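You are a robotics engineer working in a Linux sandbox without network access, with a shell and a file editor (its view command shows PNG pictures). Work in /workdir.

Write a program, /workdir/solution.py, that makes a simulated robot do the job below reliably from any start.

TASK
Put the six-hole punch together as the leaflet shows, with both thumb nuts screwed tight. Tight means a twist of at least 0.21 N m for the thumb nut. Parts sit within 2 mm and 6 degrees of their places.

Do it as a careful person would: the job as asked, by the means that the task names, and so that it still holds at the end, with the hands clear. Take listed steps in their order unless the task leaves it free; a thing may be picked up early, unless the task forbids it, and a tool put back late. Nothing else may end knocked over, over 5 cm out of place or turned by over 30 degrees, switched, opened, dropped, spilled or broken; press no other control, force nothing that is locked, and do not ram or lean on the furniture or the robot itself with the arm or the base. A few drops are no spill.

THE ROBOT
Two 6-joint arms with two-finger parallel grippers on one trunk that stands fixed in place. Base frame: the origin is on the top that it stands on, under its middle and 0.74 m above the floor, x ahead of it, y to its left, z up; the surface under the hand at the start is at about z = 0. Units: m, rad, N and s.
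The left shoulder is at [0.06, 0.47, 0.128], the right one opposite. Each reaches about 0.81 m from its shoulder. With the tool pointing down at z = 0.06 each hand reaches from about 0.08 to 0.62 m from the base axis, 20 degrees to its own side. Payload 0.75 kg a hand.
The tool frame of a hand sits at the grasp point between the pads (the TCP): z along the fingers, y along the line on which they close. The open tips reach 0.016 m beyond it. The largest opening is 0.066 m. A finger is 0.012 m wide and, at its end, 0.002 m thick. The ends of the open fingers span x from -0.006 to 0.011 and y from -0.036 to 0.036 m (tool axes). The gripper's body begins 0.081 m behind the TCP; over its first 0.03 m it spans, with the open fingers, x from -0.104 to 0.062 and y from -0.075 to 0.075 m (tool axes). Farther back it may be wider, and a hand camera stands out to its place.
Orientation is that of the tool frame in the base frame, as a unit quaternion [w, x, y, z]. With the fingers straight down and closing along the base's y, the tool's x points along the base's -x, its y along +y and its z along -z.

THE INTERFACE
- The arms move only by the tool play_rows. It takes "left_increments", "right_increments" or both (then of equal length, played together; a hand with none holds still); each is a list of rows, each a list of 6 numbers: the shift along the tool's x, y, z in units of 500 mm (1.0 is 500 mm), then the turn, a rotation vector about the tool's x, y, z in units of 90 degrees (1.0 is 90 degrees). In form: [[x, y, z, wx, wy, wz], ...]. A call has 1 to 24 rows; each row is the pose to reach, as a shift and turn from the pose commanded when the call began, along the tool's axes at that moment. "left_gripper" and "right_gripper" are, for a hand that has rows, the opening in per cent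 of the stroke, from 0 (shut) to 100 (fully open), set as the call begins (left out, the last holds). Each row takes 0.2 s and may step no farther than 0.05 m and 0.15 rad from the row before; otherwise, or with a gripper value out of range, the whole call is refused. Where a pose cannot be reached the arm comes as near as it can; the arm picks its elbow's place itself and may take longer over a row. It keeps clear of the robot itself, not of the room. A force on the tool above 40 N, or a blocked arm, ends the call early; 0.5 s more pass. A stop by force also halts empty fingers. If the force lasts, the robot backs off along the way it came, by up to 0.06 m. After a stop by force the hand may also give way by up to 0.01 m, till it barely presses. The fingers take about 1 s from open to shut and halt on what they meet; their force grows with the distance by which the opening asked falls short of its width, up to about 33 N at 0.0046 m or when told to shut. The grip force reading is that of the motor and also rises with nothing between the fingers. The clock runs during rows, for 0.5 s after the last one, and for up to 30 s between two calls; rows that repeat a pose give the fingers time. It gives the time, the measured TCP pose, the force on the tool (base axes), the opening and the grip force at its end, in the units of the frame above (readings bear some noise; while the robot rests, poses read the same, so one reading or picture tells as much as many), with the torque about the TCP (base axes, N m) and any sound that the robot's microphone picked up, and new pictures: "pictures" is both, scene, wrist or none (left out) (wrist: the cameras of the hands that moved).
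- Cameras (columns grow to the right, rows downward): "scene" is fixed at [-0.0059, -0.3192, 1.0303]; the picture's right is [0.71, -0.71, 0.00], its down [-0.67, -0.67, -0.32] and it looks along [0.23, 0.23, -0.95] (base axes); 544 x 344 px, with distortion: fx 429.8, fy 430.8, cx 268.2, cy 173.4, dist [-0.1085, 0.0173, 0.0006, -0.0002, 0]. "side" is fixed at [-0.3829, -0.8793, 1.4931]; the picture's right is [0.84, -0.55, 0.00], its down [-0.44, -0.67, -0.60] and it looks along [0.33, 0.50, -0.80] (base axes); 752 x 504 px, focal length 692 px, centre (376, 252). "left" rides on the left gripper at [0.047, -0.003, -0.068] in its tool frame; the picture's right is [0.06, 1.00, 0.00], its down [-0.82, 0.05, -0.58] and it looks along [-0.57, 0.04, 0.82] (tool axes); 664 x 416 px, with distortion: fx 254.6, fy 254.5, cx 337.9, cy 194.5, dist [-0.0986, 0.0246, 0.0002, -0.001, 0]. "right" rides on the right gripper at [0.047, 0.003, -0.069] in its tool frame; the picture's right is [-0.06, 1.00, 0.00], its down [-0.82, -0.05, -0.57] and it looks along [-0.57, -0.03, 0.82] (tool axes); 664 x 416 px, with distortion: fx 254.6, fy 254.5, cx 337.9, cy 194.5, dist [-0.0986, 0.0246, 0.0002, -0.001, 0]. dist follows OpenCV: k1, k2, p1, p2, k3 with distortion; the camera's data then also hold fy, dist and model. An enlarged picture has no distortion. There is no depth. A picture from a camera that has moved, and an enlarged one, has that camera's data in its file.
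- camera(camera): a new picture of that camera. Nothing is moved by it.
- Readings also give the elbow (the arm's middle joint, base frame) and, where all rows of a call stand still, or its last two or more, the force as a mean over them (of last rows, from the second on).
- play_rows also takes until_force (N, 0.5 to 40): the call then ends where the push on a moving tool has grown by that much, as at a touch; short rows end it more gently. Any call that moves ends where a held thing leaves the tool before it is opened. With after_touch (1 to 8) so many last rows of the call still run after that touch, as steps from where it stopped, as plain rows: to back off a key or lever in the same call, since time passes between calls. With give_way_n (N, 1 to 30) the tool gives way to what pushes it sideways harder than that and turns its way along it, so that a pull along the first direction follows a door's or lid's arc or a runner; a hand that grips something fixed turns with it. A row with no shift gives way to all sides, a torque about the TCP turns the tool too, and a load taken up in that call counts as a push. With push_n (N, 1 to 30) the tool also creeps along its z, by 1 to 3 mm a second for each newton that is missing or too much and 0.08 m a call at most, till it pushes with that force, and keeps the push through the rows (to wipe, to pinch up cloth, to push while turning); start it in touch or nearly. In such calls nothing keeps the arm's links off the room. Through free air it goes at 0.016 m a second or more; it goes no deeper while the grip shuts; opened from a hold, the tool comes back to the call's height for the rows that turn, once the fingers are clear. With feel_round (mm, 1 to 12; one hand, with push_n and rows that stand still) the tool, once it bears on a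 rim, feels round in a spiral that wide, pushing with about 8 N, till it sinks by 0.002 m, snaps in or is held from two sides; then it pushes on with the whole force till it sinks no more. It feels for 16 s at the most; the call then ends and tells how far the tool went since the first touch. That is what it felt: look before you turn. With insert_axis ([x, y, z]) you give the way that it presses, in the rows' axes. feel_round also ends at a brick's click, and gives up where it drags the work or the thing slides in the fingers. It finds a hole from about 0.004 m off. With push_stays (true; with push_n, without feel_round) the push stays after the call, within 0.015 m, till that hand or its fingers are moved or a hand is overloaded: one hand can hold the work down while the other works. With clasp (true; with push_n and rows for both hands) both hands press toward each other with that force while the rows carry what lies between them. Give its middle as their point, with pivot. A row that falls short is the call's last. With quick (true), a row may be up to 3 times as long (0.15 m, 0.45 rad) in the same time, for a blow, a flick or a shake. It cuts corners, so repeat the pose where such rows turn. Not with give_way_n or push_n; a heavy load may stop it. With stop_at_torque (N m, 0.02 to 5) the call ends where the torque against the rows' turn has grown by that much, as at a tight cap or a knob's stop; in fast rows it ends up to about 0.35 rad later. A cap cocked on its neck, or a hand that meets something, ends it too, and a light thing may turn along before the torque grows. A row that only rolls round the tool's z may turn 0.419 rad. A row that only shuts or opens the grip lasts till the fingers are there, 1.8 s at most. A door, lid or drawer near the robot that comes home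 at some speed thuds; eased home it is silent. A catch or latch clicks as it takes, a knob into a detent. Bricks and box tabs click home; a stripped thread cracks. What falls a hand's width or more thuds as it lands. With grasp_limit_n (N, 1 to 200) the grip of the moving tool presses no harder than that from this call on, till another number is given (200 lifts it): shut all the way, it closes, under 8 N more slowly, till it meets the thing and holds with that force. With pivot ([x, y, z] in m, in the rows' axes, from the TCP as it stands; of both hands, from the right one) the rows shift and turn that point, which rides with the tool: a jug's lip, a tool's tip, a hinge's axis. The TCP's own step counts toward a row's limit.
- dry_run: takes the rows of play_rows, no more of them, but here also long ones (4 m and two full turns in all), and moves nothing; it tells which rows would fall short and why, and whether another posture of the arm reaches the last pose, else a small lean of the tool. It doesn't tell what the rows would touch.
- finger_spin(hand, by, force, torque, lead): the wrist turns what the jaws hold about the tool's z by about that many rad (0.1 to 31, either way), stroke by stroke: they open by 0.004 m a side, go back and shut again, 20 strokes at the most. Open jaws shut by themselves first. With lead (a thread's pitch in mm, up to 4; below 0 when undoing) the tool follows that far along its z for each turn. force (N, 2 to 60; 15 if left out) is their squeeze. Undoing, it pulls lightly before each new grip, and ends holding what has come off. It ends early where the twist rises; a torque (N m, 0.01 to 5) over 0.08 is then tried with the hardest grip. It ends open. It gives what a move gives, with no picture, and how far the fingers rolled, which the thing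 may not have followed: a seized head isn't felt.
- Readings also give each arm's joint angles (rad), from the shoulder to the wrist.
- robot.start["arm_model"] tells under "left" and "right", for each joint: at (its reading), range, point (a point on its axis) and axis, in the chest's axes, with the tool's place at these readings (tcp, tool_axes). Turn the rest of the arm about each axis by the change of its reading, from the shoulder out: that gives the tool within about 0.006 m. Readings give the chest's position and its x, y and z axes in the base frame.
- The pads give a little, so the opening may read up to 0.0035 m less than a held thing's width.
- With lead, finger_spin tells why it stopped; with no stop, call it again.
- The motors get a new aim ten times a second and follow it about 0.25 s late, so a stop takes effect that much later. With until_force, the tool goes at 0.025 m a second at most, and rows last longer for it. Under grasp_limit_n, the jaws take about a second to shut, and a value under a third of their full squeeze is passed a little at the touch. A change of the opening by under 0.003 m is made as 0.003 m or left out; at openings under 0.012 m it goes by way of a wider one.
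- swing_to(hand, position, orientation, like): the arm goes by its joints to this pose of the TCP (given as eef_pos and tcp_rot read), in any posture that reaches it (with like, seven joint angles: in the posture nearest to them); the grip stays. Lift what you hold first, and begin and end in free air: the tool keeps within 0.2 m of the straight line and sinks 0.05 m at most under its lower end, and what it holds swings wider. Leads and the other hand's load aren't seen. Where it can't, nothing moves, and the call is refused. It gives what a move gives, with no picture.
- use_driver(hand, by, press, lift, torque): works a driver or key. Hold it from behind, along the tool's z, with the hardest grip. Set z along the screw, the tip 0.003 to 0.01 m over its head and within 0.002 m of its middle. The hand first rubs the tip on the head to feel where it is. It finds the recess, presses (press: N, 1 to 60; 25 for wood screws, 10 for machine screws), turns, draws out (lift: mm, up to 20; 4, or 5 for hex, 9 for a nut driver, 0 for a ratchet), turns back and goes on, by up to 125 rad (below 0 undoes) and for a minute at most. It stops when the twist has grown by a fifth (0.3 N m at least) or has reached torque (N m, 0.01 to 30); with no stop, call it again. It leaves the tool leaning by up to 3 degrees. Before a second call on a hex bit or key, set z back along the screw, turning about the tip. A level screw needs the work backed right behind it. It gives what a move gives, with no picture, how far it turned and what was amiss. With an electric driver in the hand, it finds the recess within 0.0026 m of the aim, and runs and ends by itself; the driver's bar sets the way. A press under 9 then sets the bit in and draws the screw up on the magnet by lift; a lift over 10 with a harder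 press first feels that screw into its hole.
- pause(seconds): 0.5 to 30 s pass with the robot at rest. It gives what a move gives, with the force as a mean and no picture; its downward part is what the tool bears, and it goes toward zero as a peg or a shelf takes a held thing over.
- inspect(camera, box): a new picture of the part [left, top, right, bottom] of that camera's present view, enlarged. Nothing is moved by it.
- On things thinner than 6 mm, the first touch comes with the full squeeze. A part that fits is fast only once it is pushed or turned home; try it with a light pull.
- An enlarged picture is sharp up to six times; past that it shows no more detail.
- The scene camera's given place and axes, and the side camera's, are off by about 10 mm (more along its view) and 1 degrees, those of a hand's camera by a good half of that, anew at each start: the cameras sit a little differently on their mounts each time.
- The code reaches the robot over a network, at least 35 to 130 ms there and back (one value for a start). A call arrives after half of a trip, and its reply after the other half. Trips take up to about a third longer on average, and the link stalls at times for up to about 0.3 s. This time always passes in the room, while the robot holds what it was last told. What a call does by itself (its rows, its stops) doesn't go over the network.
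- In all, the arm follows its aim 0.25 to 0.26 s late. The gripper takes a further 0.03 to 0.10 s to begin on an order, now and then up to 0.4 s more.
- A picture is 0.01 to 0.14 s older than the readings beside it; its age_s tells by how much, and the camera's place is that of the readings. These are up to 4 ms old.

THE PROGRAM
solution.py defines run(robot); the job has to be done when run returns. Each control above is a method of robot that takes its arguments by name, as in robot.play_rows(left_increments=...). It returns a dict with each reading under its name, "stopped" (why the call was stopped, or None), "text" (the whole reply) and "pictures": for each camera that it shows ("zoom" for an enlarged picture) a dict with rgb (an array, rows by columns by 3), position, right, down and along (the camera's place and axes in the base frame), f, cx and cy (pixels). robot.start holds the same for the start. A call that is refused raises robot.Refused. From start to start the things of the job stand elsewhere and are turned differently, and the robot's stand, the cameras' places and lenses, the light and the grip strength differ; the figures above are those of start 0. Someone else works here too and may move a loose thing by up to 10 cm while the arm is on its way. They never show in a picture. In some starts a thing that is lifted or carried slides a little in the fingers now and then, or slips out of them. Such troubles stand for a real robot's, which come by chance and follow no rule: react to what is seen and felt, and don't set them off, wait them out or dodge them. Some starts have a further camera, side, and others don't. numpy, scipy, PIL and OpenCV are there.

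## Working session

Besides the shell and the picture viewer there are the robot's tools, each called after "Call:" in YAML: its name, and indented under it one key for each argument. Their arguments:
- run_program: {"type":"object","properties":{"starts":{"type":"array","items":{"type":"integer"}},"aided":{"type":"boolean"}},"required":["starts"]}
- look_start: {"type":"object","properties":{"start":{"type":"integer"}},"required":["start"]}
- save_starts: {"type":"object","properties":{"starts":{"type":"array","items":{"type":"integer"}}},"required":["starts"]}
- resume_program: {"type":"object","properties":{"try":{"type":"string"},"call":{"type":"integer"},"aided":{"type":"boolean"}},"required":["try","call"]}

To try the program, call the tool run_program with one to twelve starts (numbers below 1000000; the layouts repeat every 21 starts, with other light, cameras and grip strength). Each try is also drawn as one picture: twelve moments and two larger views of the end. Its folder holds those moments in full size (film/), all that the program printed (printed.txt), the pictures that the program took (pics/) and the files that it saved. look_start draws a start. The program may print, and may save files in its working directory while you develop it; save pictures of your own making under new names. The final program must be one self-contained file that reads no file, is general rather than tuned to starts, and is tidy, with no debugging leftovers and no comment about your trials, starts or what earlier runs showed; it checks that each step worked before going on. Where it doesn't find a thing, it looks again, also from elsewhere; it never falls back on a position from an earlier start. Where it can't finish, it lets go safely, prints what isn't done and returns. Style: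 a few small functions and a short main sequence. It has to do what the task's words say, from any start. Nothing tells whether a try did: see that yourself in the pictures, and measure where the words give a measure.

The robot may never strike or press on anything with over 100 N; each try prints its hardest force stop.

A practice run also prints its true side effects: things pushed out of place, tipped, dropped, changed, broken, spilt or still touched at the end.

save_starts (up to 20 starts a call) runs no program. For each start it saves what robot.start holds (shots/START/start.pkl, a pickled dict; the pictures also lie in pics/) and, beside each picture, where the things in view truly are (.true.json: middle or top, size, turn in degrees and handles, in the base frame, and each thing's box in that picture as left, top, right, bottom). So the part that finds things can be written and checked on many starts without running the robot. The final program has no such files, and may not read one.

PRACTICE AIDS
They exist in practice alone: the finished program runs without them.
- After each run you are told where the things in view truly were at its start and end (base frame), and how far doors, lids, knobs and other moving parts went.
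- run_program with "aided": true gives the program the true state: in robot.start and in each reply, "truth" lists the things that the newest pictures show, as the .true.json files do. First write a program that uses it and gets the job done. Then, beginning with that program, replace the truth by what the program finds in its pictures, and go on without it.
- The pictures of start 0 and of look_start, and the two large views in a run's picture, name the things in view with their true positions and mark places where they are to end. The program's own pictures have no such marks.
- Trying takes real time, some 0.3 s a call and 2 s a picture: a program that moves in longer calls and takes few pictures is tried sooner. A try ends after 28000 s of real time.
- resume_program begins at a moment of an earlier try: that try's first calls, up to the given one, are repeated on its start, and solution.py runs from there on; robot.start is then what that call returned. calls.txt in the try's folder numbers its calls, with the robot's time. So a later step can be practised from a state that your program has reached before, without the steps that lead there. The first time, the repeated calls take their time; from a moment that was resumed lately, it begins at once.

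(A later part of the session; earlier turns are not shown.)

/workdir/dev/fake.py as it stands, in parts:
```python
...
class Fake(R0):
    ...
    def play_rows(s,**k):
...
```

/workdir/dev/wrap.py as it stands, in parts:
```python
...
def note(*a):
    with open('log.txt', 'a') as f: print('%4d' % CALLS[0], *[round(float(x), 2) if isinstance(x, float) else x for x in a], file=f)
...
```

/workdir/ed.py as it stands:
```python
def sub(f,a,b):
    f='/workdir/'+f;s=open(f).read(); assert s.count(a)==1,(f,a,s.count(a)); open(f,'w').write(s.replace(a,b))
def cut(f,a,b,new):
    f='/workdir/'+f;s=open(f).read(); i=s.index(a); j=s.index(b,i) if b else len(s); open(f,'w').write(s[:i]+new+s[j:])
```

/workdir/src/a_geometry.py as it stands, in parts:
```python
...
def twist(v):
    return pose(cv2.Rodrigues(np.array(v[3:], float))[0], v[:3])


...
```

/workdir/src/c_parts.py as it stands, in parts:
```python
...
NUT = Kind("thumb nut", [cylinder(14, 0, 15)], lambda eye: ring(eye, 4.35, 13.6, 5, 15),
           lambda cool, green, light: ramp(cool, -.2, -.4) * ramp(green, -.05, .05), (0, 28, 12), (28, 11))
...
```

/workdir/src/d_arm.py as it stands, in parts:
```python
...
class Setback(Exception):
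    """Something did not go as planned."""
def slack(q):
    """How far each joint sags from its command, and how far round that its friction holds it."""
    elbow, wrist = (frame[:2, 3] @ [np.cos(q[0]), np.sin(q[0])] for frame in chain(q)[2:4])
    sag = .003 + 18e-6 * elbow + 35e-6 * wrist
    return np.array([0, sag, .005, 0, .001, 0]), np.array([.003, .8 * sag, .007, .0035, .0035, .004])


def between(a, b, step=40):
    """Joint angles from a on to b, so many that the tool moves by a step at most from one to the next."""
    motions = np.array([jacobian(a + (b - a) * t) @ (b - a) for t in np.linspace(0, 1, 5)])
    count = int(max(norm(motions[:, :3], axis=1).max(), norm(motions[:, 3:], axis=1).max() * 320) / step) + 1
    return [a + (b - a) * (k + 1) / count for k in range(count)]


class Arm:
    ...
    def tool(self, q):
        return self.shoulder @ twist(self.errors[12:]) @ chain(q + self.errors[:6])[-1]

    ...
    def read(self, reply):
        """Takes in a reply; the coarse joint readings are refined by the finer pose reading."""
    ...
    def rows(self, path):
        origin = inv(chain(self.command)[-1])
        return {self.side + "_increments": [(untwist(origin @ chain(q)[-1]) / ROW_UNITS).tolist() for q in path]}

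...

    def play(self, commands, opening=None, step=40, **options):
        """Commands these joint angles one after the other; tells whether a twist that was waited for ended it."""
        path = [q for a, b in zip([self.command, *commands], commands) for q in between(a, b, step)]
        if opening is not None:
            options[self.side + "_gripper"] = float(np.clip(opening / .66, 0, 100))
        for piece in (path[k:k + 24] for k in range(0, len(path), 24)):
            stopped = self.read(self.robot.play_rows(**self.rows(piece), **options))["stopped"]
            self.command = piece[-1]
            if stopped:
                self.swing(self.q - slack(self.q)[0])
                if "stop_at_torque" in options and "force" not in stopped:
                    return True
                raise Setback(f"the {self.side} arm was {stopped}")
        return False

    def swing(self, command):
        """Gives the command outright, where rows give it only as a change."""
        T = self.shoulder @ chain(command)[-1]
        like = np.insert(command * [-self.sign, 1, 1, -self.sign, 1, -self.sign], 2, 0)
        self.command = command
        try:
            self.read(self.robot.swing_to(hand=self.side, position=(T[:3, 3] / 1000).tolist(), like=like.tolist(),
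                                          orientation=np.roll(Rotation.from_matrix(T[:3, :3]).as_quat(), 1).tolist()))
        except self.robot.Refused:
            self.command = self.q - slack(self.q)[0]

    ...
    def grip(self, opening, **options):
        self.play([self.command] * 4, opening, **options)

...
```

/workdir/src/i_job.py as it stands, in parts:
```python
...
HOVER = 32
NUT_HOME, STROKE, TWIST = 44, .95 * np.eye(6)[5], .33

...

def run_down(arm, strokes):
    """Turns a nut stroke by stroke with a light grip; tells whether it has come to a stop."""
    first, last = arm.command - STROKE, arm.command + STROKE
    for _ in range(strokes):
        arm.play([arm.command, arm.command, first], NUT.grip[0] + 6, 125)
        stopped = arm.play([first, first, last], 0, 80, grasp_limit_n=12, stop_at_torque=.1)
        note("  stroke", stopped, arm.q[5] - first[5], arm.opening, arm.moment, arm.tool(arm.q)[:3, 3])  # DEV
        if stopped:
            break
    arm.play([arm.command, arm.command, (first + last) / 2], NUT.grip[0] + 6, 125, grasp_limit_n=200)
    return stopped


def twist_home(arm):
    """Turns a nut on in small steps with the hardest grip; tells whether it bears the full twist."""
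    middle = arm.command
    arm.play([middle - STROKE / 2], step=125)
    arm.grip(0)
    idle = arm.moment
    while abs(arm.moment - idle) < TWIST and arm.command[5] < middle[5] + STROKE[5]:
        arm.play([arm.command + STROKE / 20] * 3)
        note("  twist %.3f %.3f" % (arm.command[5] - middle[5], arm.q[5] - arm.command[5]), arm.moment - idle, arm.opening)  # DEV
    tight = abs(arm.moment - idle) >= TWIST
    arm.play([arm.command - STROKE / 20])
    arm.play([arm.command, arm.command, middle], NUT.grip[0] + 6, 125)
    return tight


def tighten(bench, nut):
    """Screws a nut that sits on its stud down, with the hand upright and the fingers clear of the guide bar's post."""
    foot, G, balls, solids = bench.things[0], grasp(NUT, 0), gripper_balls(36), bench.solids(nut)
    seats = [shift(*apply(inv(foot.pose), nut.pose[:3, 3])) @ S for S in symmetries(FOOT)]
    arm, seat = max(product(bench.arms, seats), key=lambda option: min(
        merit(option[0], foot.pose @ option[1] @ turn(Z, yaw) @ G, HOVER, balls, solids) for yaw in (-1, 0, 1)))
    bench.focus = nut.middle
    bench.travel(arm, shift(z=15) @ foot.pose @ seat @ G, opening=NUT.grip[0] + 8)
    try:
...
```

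```bash
cd /workdir && export OMP_NUM_THREADS=1 && python3 - <<'E'
from ed import *
cut('src/d_arm.py','    def play(self','    def swing(self','''    def play(self, commands, opening=None, step=40, **options):
        """Commands these joint angles one after the other; tells whether a twist that was waited for ended it."""
        path = [q for a, b in zip([self.command, *commands], commands) for q in between(a, b, step)]
        if opening is not None:
            options[self.side + "_gripper"] = float(np.clip(opening / .66, 0, 100))
        for piece in (path[k:k + 24] for k in range(0, len(path), 24)):
            stopped = self.read(self.robot.play_rows(**self.rows(piece), **options))["stopped"]
            self.command = piece[-1]
            if stopped and "stop_at_torque" in options and "force" not in stopped:
                self.swing(np.r_[self.command[:5], self.q[5]])
                return True
            if stopped:
                self.swing(self.q - slack(self.q)[0])
                raise Setback(f"the {self.side} arm was {stopped}")
        return False

    def roll(self, angle, opening=None, step=125, **options):
        """Gives the fingers a moment and turns the last joint alone to this angle."""
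        return self.play([self.command, self.command, np.r_[self.command[:5], angle]], opening, step, **options)

''')
cut('src/i_job.py','def run_down','def tighten','''def run_down(arm, strokes):
    """Turns a nut stroke by stroke with a light grip; tells whether it has come to a stop."""
    middle = arm.command[5]
    for _ in range(strokes):
        arm.roll(middle - STROKE, NUT.grip[0] + 6)
        stopped = arm.roll(middle + STROKE, 0, 80, grasp_limit_n=12, stop_at_torque=.1)
        note("  stroke", stopped, arm.q[5] - middle, arm.opening, arm.moment, arm.tool(arm.q)[:3, 3], arm.robot.last[arm.side + "_wrist_force"])  # DEV
        if stopped:
            break
    arm.roll(middle, NUT.grip[0] + 6, grasp_limit_n=200)
    return stopped


def twist_home(arm):
    """Turns a nut on in small steps with the hardest grip; tells whether it bears the full twist."""
    middle = arm.command[5]
    arm.roll(middle - STROKE / 2)
    arm.grip(0)
    idle = arm.moment
    while abs(arm.moment - idle) < TWIST and arm.command[5] < middle + STROKE:
        arm.roll(arm.command[5] + .05)
        note("  twist %.3f %.3f" % (arm.command[5] - middle, arm.q[5] - arm.command[5]), arm.moment - idle, arm.opening)  # DEV
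    tight = abs(arm.moment - idle) >= TWIST
    arm.roll(arm.command[5] - .05)
    arm.roll(middle, NUT.grip[0] + 6)
    return tight


''')
sub('src/i_job.py','44, .95 * np.eye(6)[5], .33','44, .95, .33')
E
python3 build.py && for r in 009_start16 009_start3 010_start1 010_start7; do timeout 250 python3 dev/fake.py $r; done
```

```text
time 978 calls 553 cpu 22
-4.34 0.62 2.86 4.02 5.66 5.22 4.27 4.93 3.84 0.87 0.99 1.26 -0.39 2.48 3.2 2.53 3.07 2.6 3.33
time 1024 calls 581 cpu 22
-1.1 3.01 2.89 -2.49 5.81 5.38 3.72 4.37 4.75 3.16 0.76 -0.78 4.33 3.48 3.27 3.29 2.19 1.79 2.4 3.04
time 1010 calls 563 cpu 22
-0.87 2.03 1.13 -2.78 4.62 6.29 5.6 4.66 4.95 1.64 0.79 -0.35 2.85 1.35 0.17 -0.32 -0.61 0.6 3.18
time 995 calls 562 cpu 23
-0.71 0.6 2.17 -2.83 4.2 5.94 4.06 5.93 5.02 2.24 5.42 3.46 0.67 1.06 1.47 0.3 0.47 1.31 3.34
```

Call:
run_program:
  starts: [1,3,7,16,0,9,2,5]

```text
start 1: the program ran to its end; ended at 1256 s after 639 calls; force stops 0; side effects: none; picture: runs/013_start1/film.png
truly, at the start (base frame, m): punch foot middle [0.16, 0.04, 0.029], turned 91.0 degrees; die plate middle [0.288, 0.05, 0.015], turned -90.0 degrees; guide bar middle [0.346, 0.05, 0.042], turned -90.0 degrees; press bar middle [0.401, 0.05, 0.03], turned -90.0 degrees; punch spring middle [0.033, 0.307, 0.01], turned -137.0 degrees; punch spring middle [0.466, 0.036, 0.01], turned 62.0 degrees; punch spring middle [0.35, 0.233, 0.01], turned -78.0 degrees; punch spring middle [0.46, 0.211, 0.01], turned -126.0 degrees; punch spring middle [0.527, 0.027, 0.01], turned 144.0 degrees; punch spring middle [0.056, 0.15, 0.01], turned 40.0 degrees; spacer collar middle [0.484, 0.289, 0.004], turned -133.0 degrees; punch pin middle [-0.014, -0.253, 0.02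], turned -152.0 degrees; punch pin middle [0.389, -0.087, 0.02], turned -175.0 degrees; punch pin middle [0.387, -0.125, 0.02], turned 49.0 degrees; punch pin middle [0.039, -0.064, 0.02], turned -59.0 degrees; punch pin middle [0.326, -0.122, 0.02], turned 61.0 degrees
truly, at the end (base frame, m): punch foot middle [0.16, 0.04, 0.029], turned 91.0 degrees; die plate middle [0.16, 0.04, 0.019], turned -89.0 degrees; guide bar middle [0.16, 0.04, 0.06], turned 91.0 degrees; press bar middle [0.402, 0.05, 0.03], turned -90.0 degrees; punch spring middle [0.158, 0.104, 0.051], turned -68.0 degrees; punch spring middle [0.466, 0.036, 0.01], turned 62.0 degrees; punch spring middle [0.158, 0.075, 0.05], turned -178.0 degrees; punch spring middle [0.46, 0.211, 0.01], turned -126.0 degrees; punch spring middle [0.527, 0.027, 0.01], turned 144.0 degrees; punch spring middle [0.056, 0.15, 0.01], turned 40.0 degrees; spacer collar middle [0.157, 0.165, 0.026], turned 167.0 degrees; punch pin middle [-0.014, -0.253, 0.02], turned -152.0 degrees; punch pin middle [0.389, -0.087, 0.02], turned -175.0 degrees; punch pin middle [0.387, -0.125, 0.02], turned 49.0 degrees; punch pin middle [0.039, -0.064, 0.02], turned -59.0 degrees; punch pin middle [0.326, -0.122, 0.02], turned 61.0 degrees

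start 3: the program ran to its end; ended at 671 s after 352 calls; force stops 0; side effects: none; picture: runs/013_start3/film.png
truly, at the start (base frame, m): punch foot middle [0.128, -0.015, 0.029], turned -95.0 degrees; die plate middle [0.228, 0.021, 0.015], turned -87.0 degrees; guide bar middle [0.286, 0.024, 0.042], turned -87.0 degrees; press bar middle [0.341, 0.026, 0.03], turned -87.0 degrees; punch spring middle [0.443, 0.073, 0.01], turned -12.0 degrees; punch spring middle [0.159, 0.303, 0.02], turned -12.0 degrees; punch spring middle [0.364, 0.208, 0.01], turned -101.0 degrees; punch spring middle [0.275, 0.254, 0.01], turned -28.0 degrees; punch spring middle [0.013, 0.117, 0.01], turned 157.0 degrees; punch spring middle [0.121, 0.22, 0.012], turned -89.0 degrees; spacer collar middle [-0.025, 0.33, 0.004], turned 152.0 degrees; punch pin middle [-0.008, -0.205, 0.02], turned 147.0 degrees; punch pin middle [0.26, -0.442, 0.02], turned -140.0 degrees; punch pin middle [0.257, -0.387, 0.02], turned -149.0 degrees; punch pin middle [0.103, -0.207, 0.026], turned -102.0 degrees; punch pin middle [-0.037, -0.307, 0.02], turned 23.0 degrees
truly, at the end (base frame, m): punch foot middle [0.128, -0.015, 0.029], turned -95.0 degrees; die plate middle [0.127, -0.015, 0.019], turned -95.0 degrees; guide bar middle [0.286, 0.024, 0.042], turned -87.0 degrees; press bar middle [0.341, 0.026, 0.03], turned -87.0 degrees; punch spring middle [0.443, 0.073, 0.01], turned -12.0 degrees; punch spring middle [0.159, 0.303, 0.02], turned -12.0 degrees; punch spring middle [0.364, 0.208, 0.01], turned -101.0 degrees; punch spring middle [0.275, 0.254, 0.01], turned -28.0 degrees; punch spring middle [0.013, 0.117, 0.01], turned 157.0 degrees; punch spring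 middle [0.121, 0.22, 0.012], turned -89.0 degrees; spacer collar middle [0.138, 0.11, 0.026], turned -168.0 degrees; punch pin middle [-0.008, -0.205, 0.02], turned 147.0 degrees; punch pin middle [0.26, -0.442, 0.02], turned -140.0 degrees; punch pin middle [0.257, -0.387, 0.02], turned -149.0 degrees; punch pin middle [0.103, -0.207, 0.026], turned -102.0 degrees; punch pin middle [-0.037, -0.307, 0.02], turned 23.0 degrees

start 7: the program ran to its end; ended at 1527 s after 775 calls; force stops 0; side effects: none; picture: runs/013_start7/film.png
truly, at the start (base frame, m): punch foot middle [0.19, 0.064, 0.029], turned -84.0 degrees; die plate middle [0.289, 0.04, 0.015], turned -91.0 degrees; guide bar middle [0.347, 0.039, 0.042], turned -91.0 degrees; press bar middle [0.402, 0.038, 0.03], turned -91.0 degrees; punch spring middle [0.111, 0.257, 0.01], turned 150.0 degrees; punch spring middle [0.023, 0.267, 0.01], turned 35.0 degrees; punch spring middle [0.405, 0.225, 0.01], turned 130.0 degrees; punch spring middle [0.177, 0.434, 0.01], turned 152.0 degrees; punch spring middle [0.429, 0.299, 0.01], turned -174.0 degrees; punch spring middle [0.46, 0.138, 0.01], turned -54.0 degrees; spacer collar middle [0.477, 0.1, 0.004], turned 174.0 degrees; punch pin middle [0.348, -0.131, 0.02], turned 132.0 degrees; punch pin middle [0.113, -0.289, 0.02], turned 102.0 degrees; punch pin middle [0.172, -0.12, 0.02], turned -163.0 degrees; punch pin middle [0.419, -0.103, 0.02], turned 43.0 degrees; punch pin middle [0.091, -0.216, 0.02], turned -168.0 degrees
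truly, at the end (base frame, m): punch foot middle [0.19, 0.064, 0.029], turned -84.0 degrees; die plate middle [0.19, 0.065, 0.019], turned -84.0 degrees; guide bar middle [0.19, 0.064, 0.06], turned 96.0 degrees; press bar middle [0.402, 0.038, 0.03], turned -91.0 degrees; punch spring middle [0.185, 0.11, 0.051], turned 119.0 degrees; punch spring middle [0.187, 0.09, 0.051], turned 145.0 degrees; punch spring middle [0.197, 0.002, 0.051], turned 132.0 degrees; punch spring middle [0.183, 0.128, 0.051], turned 97.0 degrees; punch spring middle [0.195, 0.021, 0.051], turned 145.0 degrees; punch spring middle [0.46, 0.138, 0.01], turned -54.0 degrees; spacer collar middle [0.177, 0.189, 0.026], turned 89.0 degrees; punch pin middle [0.348, -0.131, 0.02], turned 132.0 degrees; punch pin middle [0.113, -0.289, 0.02], turned 102.0 degrees; punch pin middle [0.172, -0.12, 0.02], turned -163.0 degrees; punch pin middle [0.419, -0.103, 0.02], turned 43.0 degrees; punch pin middle [0.091, -0.216, 0.02], turned -168.0 degrees

start 16: the program ran to its end; ended at 1366 s after 693 calls; force stops 0; side effects: none; picture: runs/013_start16/film.png
truly, at the start (base frame, m): punch foot middle [0.187, -0.042, 0.029], turned -92.0 degrees; die plate middle [0.282, -0.066, 0.015], turned -89.0 degrees; guide bar middle [0.33, -0.154, 0.041], turned 91.0 degrees; press bar middle [0.395, -0.065, 0.03], turned -89.0 degrees; punch spring middle [0.434, 0.154, 0.01], turned -96.0 degrees; punch spring middle [0.463, -0.007, 0.01], turned 176.0 degrees; punch spring middle [0.345, 0.179, 0.01], turned 108.0 degrees; punch spring middle [0.018, 0.193, 0.01], turned -117.0 degrees; punch spring middle [0.099, 0.214, 0.01], turned -115.0 degrees; punch spring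 middle [0.446, 0.058, 0.01], turned 143.0 degrees; spacer collar middle [0.332, 0.092, 0.004], turned 75.0 degrees; punch pin middle [0.034, -0.224, 0.02], turned -83.0 degrees; punch pin middle [0.177, -0.28, 0.026], turned 1.0 degrees; punch pin middle [0.007, -0.322, 0.02], turned 70.0 degrees; punch pin middle [0.318, -0.365, 0.005], turned -85.0 degrees; punch pin middle [0.27, -0.444, 0.02], turned -9.0 degrees
truly, at the end (base frame, m): punch foot middle [0.187, -0.042, 0.029], turned -92.0 degrees; die plate middle [0.187, -0.043, 0.019], turned -92.0 degrees; guide bar middle [0.187, -0.043, 0.06], turned 88.0 degrees; press bar middle [0.187, -0.042, 0.088], turned -92.0 degrees; punch spring middle [0.186, -0.087, 0.051], turned 177.0 degrees; punch spring middle [0.187, -0.068, 0.051], turned 82.0 degrees; punch spring middle [0.189, 0.002, 0.051], turned 64.0 degrees; punch spring middle [0.188, -0.018, 0.051], turned -115.0 degrees; punch spring middle [0.19, 0.021, 0.051], turned -115.0 degrees; punch spring middle [0.185, -0.106, 0.051], turned -9.0 degrees; spacer collar middle [0.192, 0.084, 0.026], turned 58.0 degrees; punch pin middle [0.188, -0.017, 0.051], turned -116.0 degrees; punch pin middle [0.19, 0.021, 0.051], turned 32.0 degrees; punch pin middle [0.189, 0.002, 0.051], turned 21.0 degrees; punch pin middle [0.185, -0.106, 0.051], turned 136.0 degrees; punch pin middle [0.186, -0.068, 0.051], turned 39.0 degrees

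start 0: the program ran to its end; ended at 1700 s after 839 calls; force stops 0; side effects: none; picture: runs/013_start0/film.png
truly, at the start (base frame, m): punch foot middle [0.154, 0.032, 0.029], turned 83.0 degrees; die plate middle [0.276, 0.075, 0.015], turned -102.0 degrees; guide bar middle [0.333, 0.063, 0.042], turned -102.0 degrees; press bar middle [0.387, 0.051, 0.03], turned -102.0 degrees; punch spring middle [0.086, 0.26, 0.01], turned -92.0 degrees; punch spring middle [-0.03, 0.256, 0.01], turned 51.0 degrees; punch spring middle [0.184, 0.429, 0.01], turned 31.0 degrees; punch spring middle [0.488, 0.078, 0.01], turned 144.0 degrees; punch spring middle [0.065, 0.163, 0.01], turned 142.0 degrees; punch spring middle [0.05, 0.246, 0.01], turned 178.0 degrees; spacer collar middle [0.33, 0.328, 0.004], turned 42.0 degrees; punch pin middle [0.418, -0.096, 0.02], turned 174.0 degrees; punch pin middle [0.064, -0.074, 0.02], turned 96.0 degrees; punch pin middle [0.078, -0.265, 0.02], turned -42.0 degrees; punch pin middle [0.337, -0.361, 0.02], turned -152.0 degrees; punch pin middle [0.249, -0.4, 0.02], turned 39.0 degrees
truly, at the end (base frame, m): punch foot middle [0.154, 0.032, 0.029], turned 83.0 degrees; die plate middle [0.154, 0.033, 0.019], turned -97.0 degrees; guide bar middle [0.154, 0.033, 0.06], turned -97.0 degrees; press bar middle [0.154, 0.032, 0.088], turned 83.0 degrees; punch spring middle [0.157, 0.058, 0.051], turned 57.0 degrees; punch spring middle [0.149, -0.011, 0.051], turned -51.0 degrees; punch spring middle [0.151, 0.008, 0.051], turned 179.0 degrees; punch spring middle [0.146, -0.03, 0.051], turned -164.0 degrees; spacer collar middle [0.168, 0.157, 0.026], turned -14.0 degrees; punch pin middle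 [0.159, 0.077, 0.051], turned 132.0 degrees; punch pin middle [0.157, 0.058, 0.051], turned 27.0 degrees; punch pin middle [0.161, 0.096, 0.051], turned -48.0 degrees; punch pin middle [0.147, -0.03, 0.051], turned -113.0 degrees; punch pin middle [0.149, -0.011, 0.051], turned 2.0 degrees; punch pin middle [0.151, 0.008, 0.051], turned 78.0 degrees; spacer collar middle [0.14, -0.092, 0.026], turned -40.0 degrees

start 9: the program ran to its end; ended at 1742 s after 898 calls; force stops 0; side effects: none; picture: runs/013_start9/film.png
truly, at the start (base frame, m): punch foot middle [0.199, -0.039, 0.029], turned -92.0 degrees; die plate middle [0.29, -0.043, 0.015], turned -90.0 degrees; guide bar middle [0.106, -0.027, 0.03], turned 87.0 degrees; press bar middle [0.403, -0.042, 0.03], turned -90.0 degrees; punch spring middle [0.331, 0.094, 0.01], turned 29.0 degrees; punch spring middle [0.399, 0.218, 0.01], turned 117.0 degrees; punch spring middle [0.294, 0.18, 0.01], turned -160.0 degrees; punch spring middle [0.431, 0.083, 0.01], turned 76.0 degrees; punch spring middle [0.334, -0.066, 0.01], turned -59.0 degrees; punch spring middle [0.352, 0.339, 0.01], turned -136.0 degrees; spacer collar middle [0.349, 0.234, 0.004], turned -16.0 degrees; punch pin middle [0.048, -0.204, 0.02], turned 87.0 degrees; punch pin middle [0.355, -0.241, 0.02], turned -140.0 degrees; punch pin middle [0.118, -0.32, 0.02], turned -87.0 degrees; punch pin middle [0.354, -0.293, 0.02], turned -3.0 degrees; punch pin middle [0.083, -0.327, 0.02], turned -170.0 degrees
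truly, at the end (base frame, m): punch foot middle [0.199, -0.039, 0.029], turned -92.0 degrees; die plate middle [0.199, -0.039, 0.019], turned -92.0 degrees; guide bar middle [0.199, -0.039, 0.06], turned 88.0 degrees; press bar middle [0.199, -0.038, 0.088], turned 88.0 degrees; punch spring middle [0.201, 0.025, 0.051], turned -17.0 degrees; punch spring middle [0.197, -0.083, 0.051], turned 127.0 degrees; punch spring middle [0.201, 0.006, 0.051], turned -158.0 degrees; punch spring middle [0.198, -0.065, 0.051], turned -23.0 degrees; punch spring middle [0.197, -0.103, 0.051], turned -89.0 degrees; punch spring middle [0.2, -0.013, 0.051], turned -137.0 degrees; punch pin middle [0.197, -0.083, 0.051], turned -87.0 degrees; punch pin middle [0.2, -0.014, 0.051], turned -103.0 degrees; punch pin middle [0.201, 0.025, 0.051], turned 70.0 degrees; punch pin middle [0.2, 0.006, 0.051], turned 39.0 degrees; punch pin middle [0.197, -0.102, 0.051], turned 103.0 degrees; spacer collar middle [0.195, -0.164, 0.026], turned -173.0 degrees

start 2: the program ran to its end; ended at 1464 s after 739 calls; force stops 0; side effects: none; picture: runs/013_start2/film.png
truly, at the start (base frame, m): punch foot middle [0.188, 0.01, 0.029], turned -92.0 degrees; die plate middle [0.295, 0.001, 0.015], turned -91.0 degrees; guide bar middle [0.353, 0.0, 0.042], turned -91.0 degrees; press bar middle [0.426, 0.101, 0.027], turned 94.0 degrees; punch spring middle [0.117, 0.193, 0.01], turned 159.0 degrees; punch spring middle [0.11, 0.056, 0.01], turned -120.0 degrees; punch spring middle [0.051, 0.084, 0.01], turned 19.0 degrees; punch spring middle [0.17, 0.369, 0.01], turned 112.0 degrees; punch spring middle [0.078, 0.27, 0.01], turned -89.0 degrees; punch spring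 middle [0.388, 0.284, 0.01], turned 124.0 degrees; spacer collar middle [0.009, 0.101, 0.004], turned -10.0 degrees; punch pin middle [0.416, -0.304, 0.02], turned 89.0 degrees; punch pin middle [0.053, -0.192, 0.02], turned -59.0 degrees; punch pin middle [0.368, -0.214, 0.02], turned 131.0 degrees; punch pin middle [0.375, -0.249, 0.02], turned -4.0 degrees; punch pin middle [0.042, -0.094, 0.02], turned 0.0 degrees
truly, at the end (base frame, m): punch foot middle [0.188, 0.01, 0.029], turned -91.0 degrees; die plate middle [0.189, 0.01, 0.019], turned -91.0 degrees; guide bar middle [0.188, 0.01, 0.06], turned -92.0 degrees; press bar middle [0.188, 0.01, 0.088], turned 88.0 degrees; punch spring middle [0.189, 0.055, 0.051], turned 155.0 degrees; punch spring middle [0.188, -0.015, 0.051], turned -133.0 degrees; punch spring middle [0.186, -0.053, 0.051], turned 51.0 degrees; punch spring middle [0.189, 0.036, 0.051], turned 65.0 degrees; punch spring middle [0.19, 0.074, 0.051], turned -92.0 degrees; punch spring middle [0.187, -0.034, 0.051], turned 66.0 degrees; spacer collar middle [0.192, 0.135, 0.026], turned 153.0 degrees; punch pin middle [0.187, -0.053, 0.051], turned 72.0 degrees; punch pin middle [0.187, -0.034, 0.051], turned -76.0 degrees; punch pin middle [0.19, 0.073, 0.051], turned 171.0 degrees; punch pin middle [0.188, -0.015, 0.051], turned 39.0 degrees; punch pin middle [0.189, 0.035, 0.051], turned 41.0 degrees

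start 5: the program ran to its end; ended at 1442 s after 715 calls; force stops 0; side effects: none; picture: runs/013_start5/film.png
truly, at the start (base frame, m): punch foot middle [0.174, 0.066, 0.029], turned -97.0 degrees; die plate middle [0.282, 0.072, 0.015], turned -89.0 degrees; guide bar middle [0.34, 0.073, 0.042], turned -89.0 degrees; press bar middle [0.474, 0.142, 0.02], turned 16.0 degrees; punch spring middle [0.466, 0.271, 0.01], turned -88.0 degrees; punch spring middle [-0.033, 0.22, 0.01], turned 69.0 degrees; punch spring middle [0.405, 0.357, 0.01], turned 45.0 degrees; punch spring middle [0.377, 0.252, 0.01], turned -119.0 degrees; punch spring middle [0.065, 0.114, 0.01], turned 24.0 degrees; punch spring middle [0.291, 0.332, 0.02], turned 165.0 degrees; spacer collar middle [0.45, 0.227, 0.004], turned -6.0 degrees; punch pin middle [0.409, -0.086, 0.02], turned 159.0 degrees; punch pin middle [0.381, -0.138, 0.02], turned -74.0 degrees; punch pin middle [0.263, -0.108, 0.02], turned -115.0 degrees; punch pin middle [0.035, -0.247, 0.02], turned 14.0 degrees; punch pin middle [0.204, -0.34, 0.02], turned -108.0 degrees
truly, at the end (base frame, m): punch foot middle [0.174, 0.066, 0.029], turned -97.0 degrees; die plate middle [0.173, 0.067, 0.019], turned -97.0 degrees; guide bar middle [0.173, 0.067, 0.06], turned -97.0 degrees; press bar middle [0.173, 0.066, 0.088], turned 83.0 degrees; punch spring middle [0.17, 0.042, 0.051], turned -156.0 degrees; punch spring middle [0.168, 0.023, 0.051], turned 76.0 degrees; punch spring middle [0.177, 0.092, 0.051], turned -29.0 degrees; punch spring middle [0.179, 0.111, 0.051], turned 178.0 degrees; punch spring middle [0.166, 0.003, 0.051], turned 136.0 degrees; punch spring middle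 [0.181, 0.13, 0.051], turned 105.0 degrees; punch pin middle [0.178, 0.111, 0.051], turned -12.0 degrees; punch pin middle [0.171, 0.042, 0.051], turned -36.0 degrees; punch pin middle [0.177, 0.092, 0.051], turned 103.0 degrees; punch pin middle [0.166, 0.003, 0.051], turned -7.0 degrees; punch pin middle [0.168, 0.022, 0.051], turned -69.0 degrees; punch pin middle [0.181, 0.13, 0.051], turned -65.0 degrees
```

```bash
cd /workdir
for s in 1 3 7 16 0 9 2 5; do echo "== $s"; grep -E "SETBACK|  ! |dry|Trace|Error" runs/013_start$s/log.txt | cut -c1-230; done; ls runs/013_start2 | head -50 | tr '\n' ' '
```

```text
== 1
 131 SETBACK the spacer collar is not where it was
 340   ! play_rows stopped in row 4 (right hand): the torque grew by the amount asked; the commanded pose is now the measured one ['stopped in row 4 (right hand): the torque grew by the amount asked; the commanded pose is now the 
 450   ! play_rows stopped in row 5 (left hand): the torque grew by the amount asked; the commanded pose is now the measured one ['stopped in row 5 (left hand): the torque grew by the amount asked; the commanded pose is now the me
 506 SETBACK the spring has not stayed in its place
 574 SETBACK the left hand is blocked
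== 3
 146 SETBACK the spacer collar has not stayed in its place
 209 SETBACK the spacer collar is not where it was
 291 SETBACK no spacer collar is to be seen
== 7
 194 SETBACK the thumb nut is not where it was
 331   ! play_rows stopped in row 5 (left hand): the torque grew by the amount asked; the commanded pose is now the measured one ['stopped in row 5 (left hand): the torque grew by the amount asked; the commanded pose is now the me
 455   ! play_rows stopped in row 9 (right hand): the torque grew by the amount asked; the commanded pose is now the measured one ['stopped in row 9 (right hand): the torque grew by the amount asked; the commanded pose is now the 
 545 SETBACK the spring does not go in
 714 SETBACK the left hand is blocked
== 16
 266   ! play_rows stopped in row 10 (left hand): the torque grew by the amount asked; the commanded pose is now the measured one ['stopped in row 10 (left hand): the torque grew by the amount asked; the commanded pose is now the 
 368   ! play_rows stopped in row 5 (right hand): the torque grew by the amount asked; the commanded pose is now the measured one ['stopped in row 5 (right hand): the torque grew by the amount asked; the commanded pose is now the 
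 526   dry right hand would fall short: row 16 (row 16: joint 5 at its end (1 is at the shoulder); short by 0.041 m and 0.332 rad; another posture of the arm reaches the last pose)
 527   dry right hand would fall short: row 16 (row 16: joint 5 at its end (1 is at the shoulder); short by 0.005 m and 0.052 rad; another posture of the arm reaches the last pose)
 528   dry right hand would fall short: row 16, 17, 19, 20 (row 16: joint 6 at its end (1 is at the shoulder); short by 0.004 m and 0.384 rad; another posture of the arm reaches the last pose)
 529   dry right hand would fall short: row 16, 17, 19, 20 (row 16: joint 6 at its end (1 is at the shoulder); short by 0.002 m and 0.419 rad; another posture of the arm reaches the last pose)
== 0
 167   ! play_rows stopped in row 12 (left hand): the held thing left the tool; the commanded pose is now the measured one ['stopped in row 12 (left hand): the held thing left the tool; the commanded pose is now the measured one']
 170 SETBACK the left arm was stopped in row 12 (left hand): the held thing left the tool; the commanded pose is now the measured one
 262 SETBACK the thumb nut is not where it was
 319   dry left hand would fall short: row 4, 5, 6, 7, 8, 9, 10, 11, 12, 13, 14, 15, 16 (row 4: joint 6 at its end (1 is at the shoulder); short by 0.019 m and 0.733 rad; another posture of the arm reaches the l
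 320   dry left hand would fall short: row 4, 5, 6, 7, 8, 9, 10, 11, 12, 13, 14, 15 (row 4: joint 6 at its end (1 is at the shoulder); short by 0.019 m and 0.733 rad; another posture of the arm reaches the last 
 396   ! play_rows stopped in row 5 (left hand): the torque grew by the amount asked; the commanded pose is now the measured one ['stopped in row 5 (left hand): the torque grew by the amount asked; the commanded pose is now the me
 493   ! play_rows stopped in row 7 (right hand): the torque grew by the amount asked; the commanded pose is now the measured one ['stopped in row 7 (right hand): the torque grew by the amount asked; the commanded pose is now the 
 646   dry left hand would fall short: row 4, 5, 6, 7, 8, 9, 10, 11, 12, 13, 14 (row 4: joint 6 at its end (1 is at the shoulder); short by 0.016 m and 0.838 rad; another posture of the arm reaches the last pose
 647   dry left hand would fall short: row 4, 5, 6, 7, 8, 9, 10, 11, 12, 13, 14, 15, 16, 17 (row 4: joint 6 at its end (1 is at the shoulder); short by 0.016 m and 0.838 rad; another posture of the arm reaches t
== 9
 201 SETBACK the foot is not where it was
 375   ! play_rows stopped in row 8 (left hand): the torque grew by the amount asked; the commanded pose is now the measured one ['stopped in row 8 (left hand): the torque grew by the amount asked; the commanded pose is now the me
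 490   ! play_rows stopped in row 9 (right hand): the torque grew by the amount asked; the commanded pose is now the measured one ['stopped in row 9 (right hand): the torque grew by the amount asked; the commanded pose is now the 
 718 SETBACK the right hand is blocked
== 2
 274   ! play_rows stopped in row 7 (left hand): the torque grew by the amount asked; the commanded pose is now the measured one ['stopped in row 7 (left hand): the torque grew by the amount asked; the commanded pose is now the me
 376   ! play_rows stopped in row 10 (right hand): the torque grew by the amount asked; the commanded pose is now the measured one ['stopped in row 10 (right hand): the torque grew by the amount asked; the commanded pose is now th
== 5
 270   ! play_rows stopped in row 7 (right hand): the torque grew by the amount asked; the commanded pose is now the measured one ['stopped in row 7 (right hand): the torque grew by the amount asked; the commanded pose is now the 
 370   ! play_rows stopped in row 10 (left hand): the torque grew by the amount asked; the commanded pose is now the measured one ['stopped in row 10 (left hand): the torque grew by the amount asked; the commanded pose is now the 
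 640   dry left hand would fall short: row 4, 5, 6, 7, 8, 9, 10, 11, 12, 13 (row 4: the arm is stretched; short by 0.095 m and 3.857 rad; another posture of the arm reaches the last pose)
 641   dry left hand would fall short: row 4, 5, 6, 7, 8, 9, 10, 11, 12, 13 (row 4: the arm is stretched; short by 0.095 m and 3.857 rad; another posture of the arm reaches the last pose)
calls.txt film film.png fits log.txt moves.pkl pics printed.txt solution.py state_0092.pkl state_0116.pkl state_0138.pkl state_0163.pkl state_0190.pkl state_0214.pkl state_0293.pkl state_0315.pkl state_0393.pkl state_0421.pkl state_0444.pkl state_0463.pkl state_0521.pkl state_0540.pkl state_0564.pkl state_0586.pkl state_0610.pkl state_0634.pkl state_0659.pkl state_0686.pkl state_0715.pkl survey.pkl 
```

```bash
cd /workdir && grep -n -A48 -m1 TIGHTEN runs/013_start2/log.txt | grep -v ' err ' | sed -E 's/ +/ /g' | cut -c1-220; cat runs/013_start2/printed.txt | tail -20
```

```text
122: 214 TIGHTEN
123- 216 fit foot q 0.87 [-0.02 0.35 0.14 0.27 0. 2.48]
124- 216 fit thumb nut q 0.88 [-0.55 -0.24 0.27 0.34 -0.66 -0. ]
125- 216 nut [-126.5 -0.2 51.3 -0. 0.7 0.3]
127- 217 settle 0 [0.35 0.11 0.26] [-3. -2. -2.]
128- 219 stroke False 0.94 27.6 0.04 [191.31 135.1 73.62] [-1.1, -1.2, -0.6]
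129- 221 stroke False 0.93 26.7 0.06 [190.83 134.79 73.43] [-1.3, 2.7, -0.9]
130- 223 stroke False 0.94 27.4 0.04 [191.11 134.97 73.34] [-1.7, -0.3, 0.2]
131- 225 stroke False 0.94 27.4 -0.01 [191.11 135.29 73.04] [-1.4, -2.3, 1.6]
132- 227 stroke False 0.94 26.7 0.03 [191.3 135.45 72.74] [-0.6, -0.9, -0.2]
133- 229 stroke False 0.94 27.6 0.02 [191.3 135.46 72.74] [0.6, -1.6, 0.3]
134- 231 fit foot q 0.91 [-0.61 -0.19 -0. 0.18 -0.1 -3.26]
135- 231 fit thumb nut q 0.85 [-0.46 -0.36 -1.78 0.45 -0.1 0. ]
136- 231 nut [-126.5 -0.4 49.5 0. 0.1 0.4]
139- 233 settle 1 [ 0.08 -0.31 0.38] [-3. -4. 4.]
140- 235 stroke False 0.95 26.9 0.01 [190.66 135.04 71.44] [-0.2, -3.5, 3.7]
141- 237 stroke False 0.94 27.4 0.01 [191.05 135.35 71.13] [-1.6, 0.7, 0.3]
142- 239 stroke False 0.95 27.4 0.03 [191.94 135.65 71.24] [0.5, -2.7, -0.2]
143- 241 stroke False 0.94 26.7 0.02 [191.23 135.17 70.85] [-0.7, -1.0, 0.0]
144- 243 stroke False 0.94 27.6 0.06 [191.54 135.37 70.96] [-1.8, -0.2, -0.1]
145- 245 stroke False 0.95 26.9 0.04 [191.23 135.18 70.95] [0.7, -1.2, 0.5]
146- 247 fit foot q 0.89 [ 1.9 -0.04 0.07 0.42 0.16 0.74]
147- 247 fit thumb nut q 0.83 [-1.89 -0.26 -2.57 0.08 -2.25 0. ]
148- 247 nut [-127.9 -0.3 46.9 -0. 2.2 0.1]
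150- 248 settle 0 [-0.15 -0.33 -0.36] [ 0. -1. -2.]
151- 250 stroke False 0.93 26.9 0.05 [189.75 134.19 67.93] [-2.7, 5.3, 4.7]
152- 252 stroke False 0.94 27.6 0.01 [190.47 134.5 67.54] [-3.1, 2.5, -0.4]
153- 254 stroke False 0.94 26.9 0.05 [190.44 134.53 67.61] [-1.3, 1.0, -0.2]
154- 256 stroke False 0.94 27.1 0.03 [190.95 134.85 67.85] [-0.7, 1.8, -0.3]
155- 258 stroke False 0.94 27.4 0.03 [190.93 134.81 67.85] [-0.3, -1.4, 0.0]
156- 260 stroke False 0.94 26.7 0.07 [191.16 134.83 67.85] [-1.4, 4.3, -0.7]
157- 262 fit foot q 0.87 [ 0.04 -0.15 0.1 0.39 0.13 -2.02]
158- 262 fit thumb nut q 0.83 [-1.25 -0.29 -3.08 0.42 -2.02 0. ]
159- 262 nut [-127.3 -0.3 43.8 -0. 2. 0.4]
166- 268 settle 5 [-0.03 -0.24 0.03] [-3. -4. 2.]
167- 270 stroke False 0.94 27.4 0.05 [189.97 134.27 65.17] [-3.1, 3.6, 0.6]
168- 272 stroke False 0.95 27.1 0.03 [189.85 134.3 64.77] [-1.6, 1.1, 0.0]
169- 274 ! play_rows stopped in row 7 (left hand): the torque grew by the amount asked; the commanded pose is now the measured one ['stopped in row 7 (left hand): the torque grew by the amount asked; the commanded pose i
170- 275 stroke True -0.14 26.9 0.11 [191.47 134.26 65.28] [-0.6, -0.6, -0.5]
```

```bash
cd /workdir && for s in 2 16 9 1; do echo "== $s"; grep -E "twist|stroke True| nut \[" runs/013_start$s/log.txt | sed -E 's/ +/ /g' | cut -c1-100 | grep -v -E "nut \[.* (5[0-9]|4[6-9])\.[0-9] " | tr '\n' ';'; echo; done; cat runs/013_start2/printed.txt | tail -20; tail -5 runs/013_start2/calls.txt | cut -c1-200
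```

```text
== 2
 91 thumb nut [368 213 2]91 [ 185 -366 -1]91; 262 nut [-127.3 -0.3 43.8 -0. 2. 0.4]; 275 stroke True -0.14 26.9 0.11 [191.47 134.26 65.28] [-0.6, -0.6, -0.5]; 279 twist -0.425 -0.027 0.2 26.9; 280 twist -0.375 -0.027 0.23 26.9; 281 twist -0.325 -0.030 0.29 26.9; 282 twist -0.275 -0.025 0.23 26.9; 283 twist -0.225 -0.019 0.13 26.9; 284 twist -0.175 -0.018 0.07 26.7; 285 twist -0.125 -0.017 0.12 26.5; 286 twist -0.075 -0.024 0.18 26.2; 287 twist -0.025 -0.025 0.27 26.2; 288 twist 0.025 -0.032 0.36 26.2; 335 nut [ 128. -0.2 49. -180. 0.7 0. ]; 368 nut [ 127.8 -0.1 44. -180. 0.1 -0.2]; 377 stroke True 0.87 26.9 -0.02 [ 184.83 -115.48 65.11] [-0.2, -2.9, -0.5]; 381 twist -0.425 -0.015 0.19 26.9; 382 twist -0.375 -0.018 0.29 26.9; 383 twist -0.325 -0.018 0.29 26.9; 384 twist -0.275 -0.018 0.23 26.9; 385 twist -0.225 -0.010 0.13 26.5; 386 twist -0.175 -0.018 0.18 26.5; 387 twist -0.125 -0.027 0.31 26.2; 388 twist -0.075 -0.032 0.34 26.2;
== 16
 90 thumb nut [273 362 0]90 [ 17 -122 0]88; 260 nut [127.3 -0.3 44.1 180. -1.3 -0.7]; 267 stroke True 0.92 26.8 -0.01 [187.83 80.75 65.29] [-0.2, 0.4, 0.8]; 271 twist -0.425 -0.017 0.24 26.8; 272 twist -0.375 -0.030 0.3 26.8; 273 twist -0.325 -0.031 0.38 26.8; 354 nut [-126.4 0.1 44.9 -0. -2.9 -0.3]; 369 stroke True -0.83 26.8 0.04 [ 179.63 -171.55 66.18] [1.3, -1.0, 0.1]; 373 twist -0.425 -0.013 0.06 26.4; 374 twist -0.375 -0.020 0.15 26.4; 375 twist -0.325 -0.016 0.23 26.2; 376 twist -0.275 -0.026 0.3 26.2; 377 twist -0.225 -0.030 0.33 26.2;
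== 9
 93 thumb nut [ 386 -186 3]93 [108 244 5]87; 249 thumb nut [108 244 6]87 [ 387 -186 0]84; 361 nut [-126.2 -0.1 43.9 0. -0.2 -0. ]; 376 stroke True -0.12 27.2 0.03 [200.65 89.93 66.97] [0.6, -1.2, 6.1]; 380 twist -0.425 -0.011 0.13 26.7; 381 twist -0.375 -0.003 0.1 26.5; 382 twist -0.325 -0.017 0.2 26.5; 383 twist -0.275 -0.015 0.23 26.2; 384 twist -0.225 -0.026 0.31 26.2; 385 twist -0.175 -0.023 0.36 26.2; 477 nut [ 126.3 -0.1 44.7 -180. -1.7 -0. ]; 491 stroke True 0.47 27.0 0.13 [ 197.23 -159.72 67.34] [1.4, 3.4, 1.4]; 495 twist -0.425 -0.019 0.25 27.0; 496 twist -0.375 -0.026 0.3 27.0; 497 twist -0.325 -0.024 0.27 27.0; 498 twist -0.275 -0.016 0.23 27.0; 499 twist -0.225 -0.019 0.21 26.7; 500 twist -0.175 -0.015 0.17 26.5; 501 twist -0.125 -0.014 0.09 26.2; 502 twist -0.075 -0.021 0.26 26.2; 503 twist -0.025 -0.030 0.32 26.2; 504 twist 0.025 -0.035 0.37 26.2; 773 thumb nut [201 90 44]F87 [ 196 -162 45]F84;
== 1
 96 thumb nut [ 371 -230 1]93 [278 414 1]89; 187 thumb nut [ 372 -230 1]91 [278 414 1]90; 312 nut [-125.7 0.1 46. -0. -1.1 -0.1]; 332 nut [-126.2 0.1 44.5 -0. -0.9 -0.9]; 341 stroke True -0.87 26.7 0.01 [166.09 -89.82 66.12] [0.5, 2.2, 0.4]; 345 twist -0.425 -0.008 0.19 26.5; 346 twist -0.375 -0.014 0.26 26.4; 347 twist -0.325 -0.017 0.34 26.4; 436 nut [ 125.8 0.2 43.9 -180. -1.4 0.3]; 451 stroke True -0.5 26.9 0.05 [161.65 161.56 66.25] [0.6, -4.5, 0.1]; 455 twist -0.425 -0.027 0.27 26.5; 456 twist -0.375 -0.029 0.3 26.5; 457 twist -0.325 -0.034 0.35 26.5; 563 thumb nut [166 -90 44]F91 [161 162 44]F90; 637 thumb nut [166 -89 44]F91 [162 163 44]F90;
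735 1454.4 s camera
736 1456.0 s play_rows
737 1459.2 s play_rows
738 1459.2 s camera
739 1463.9 s play_rows
```

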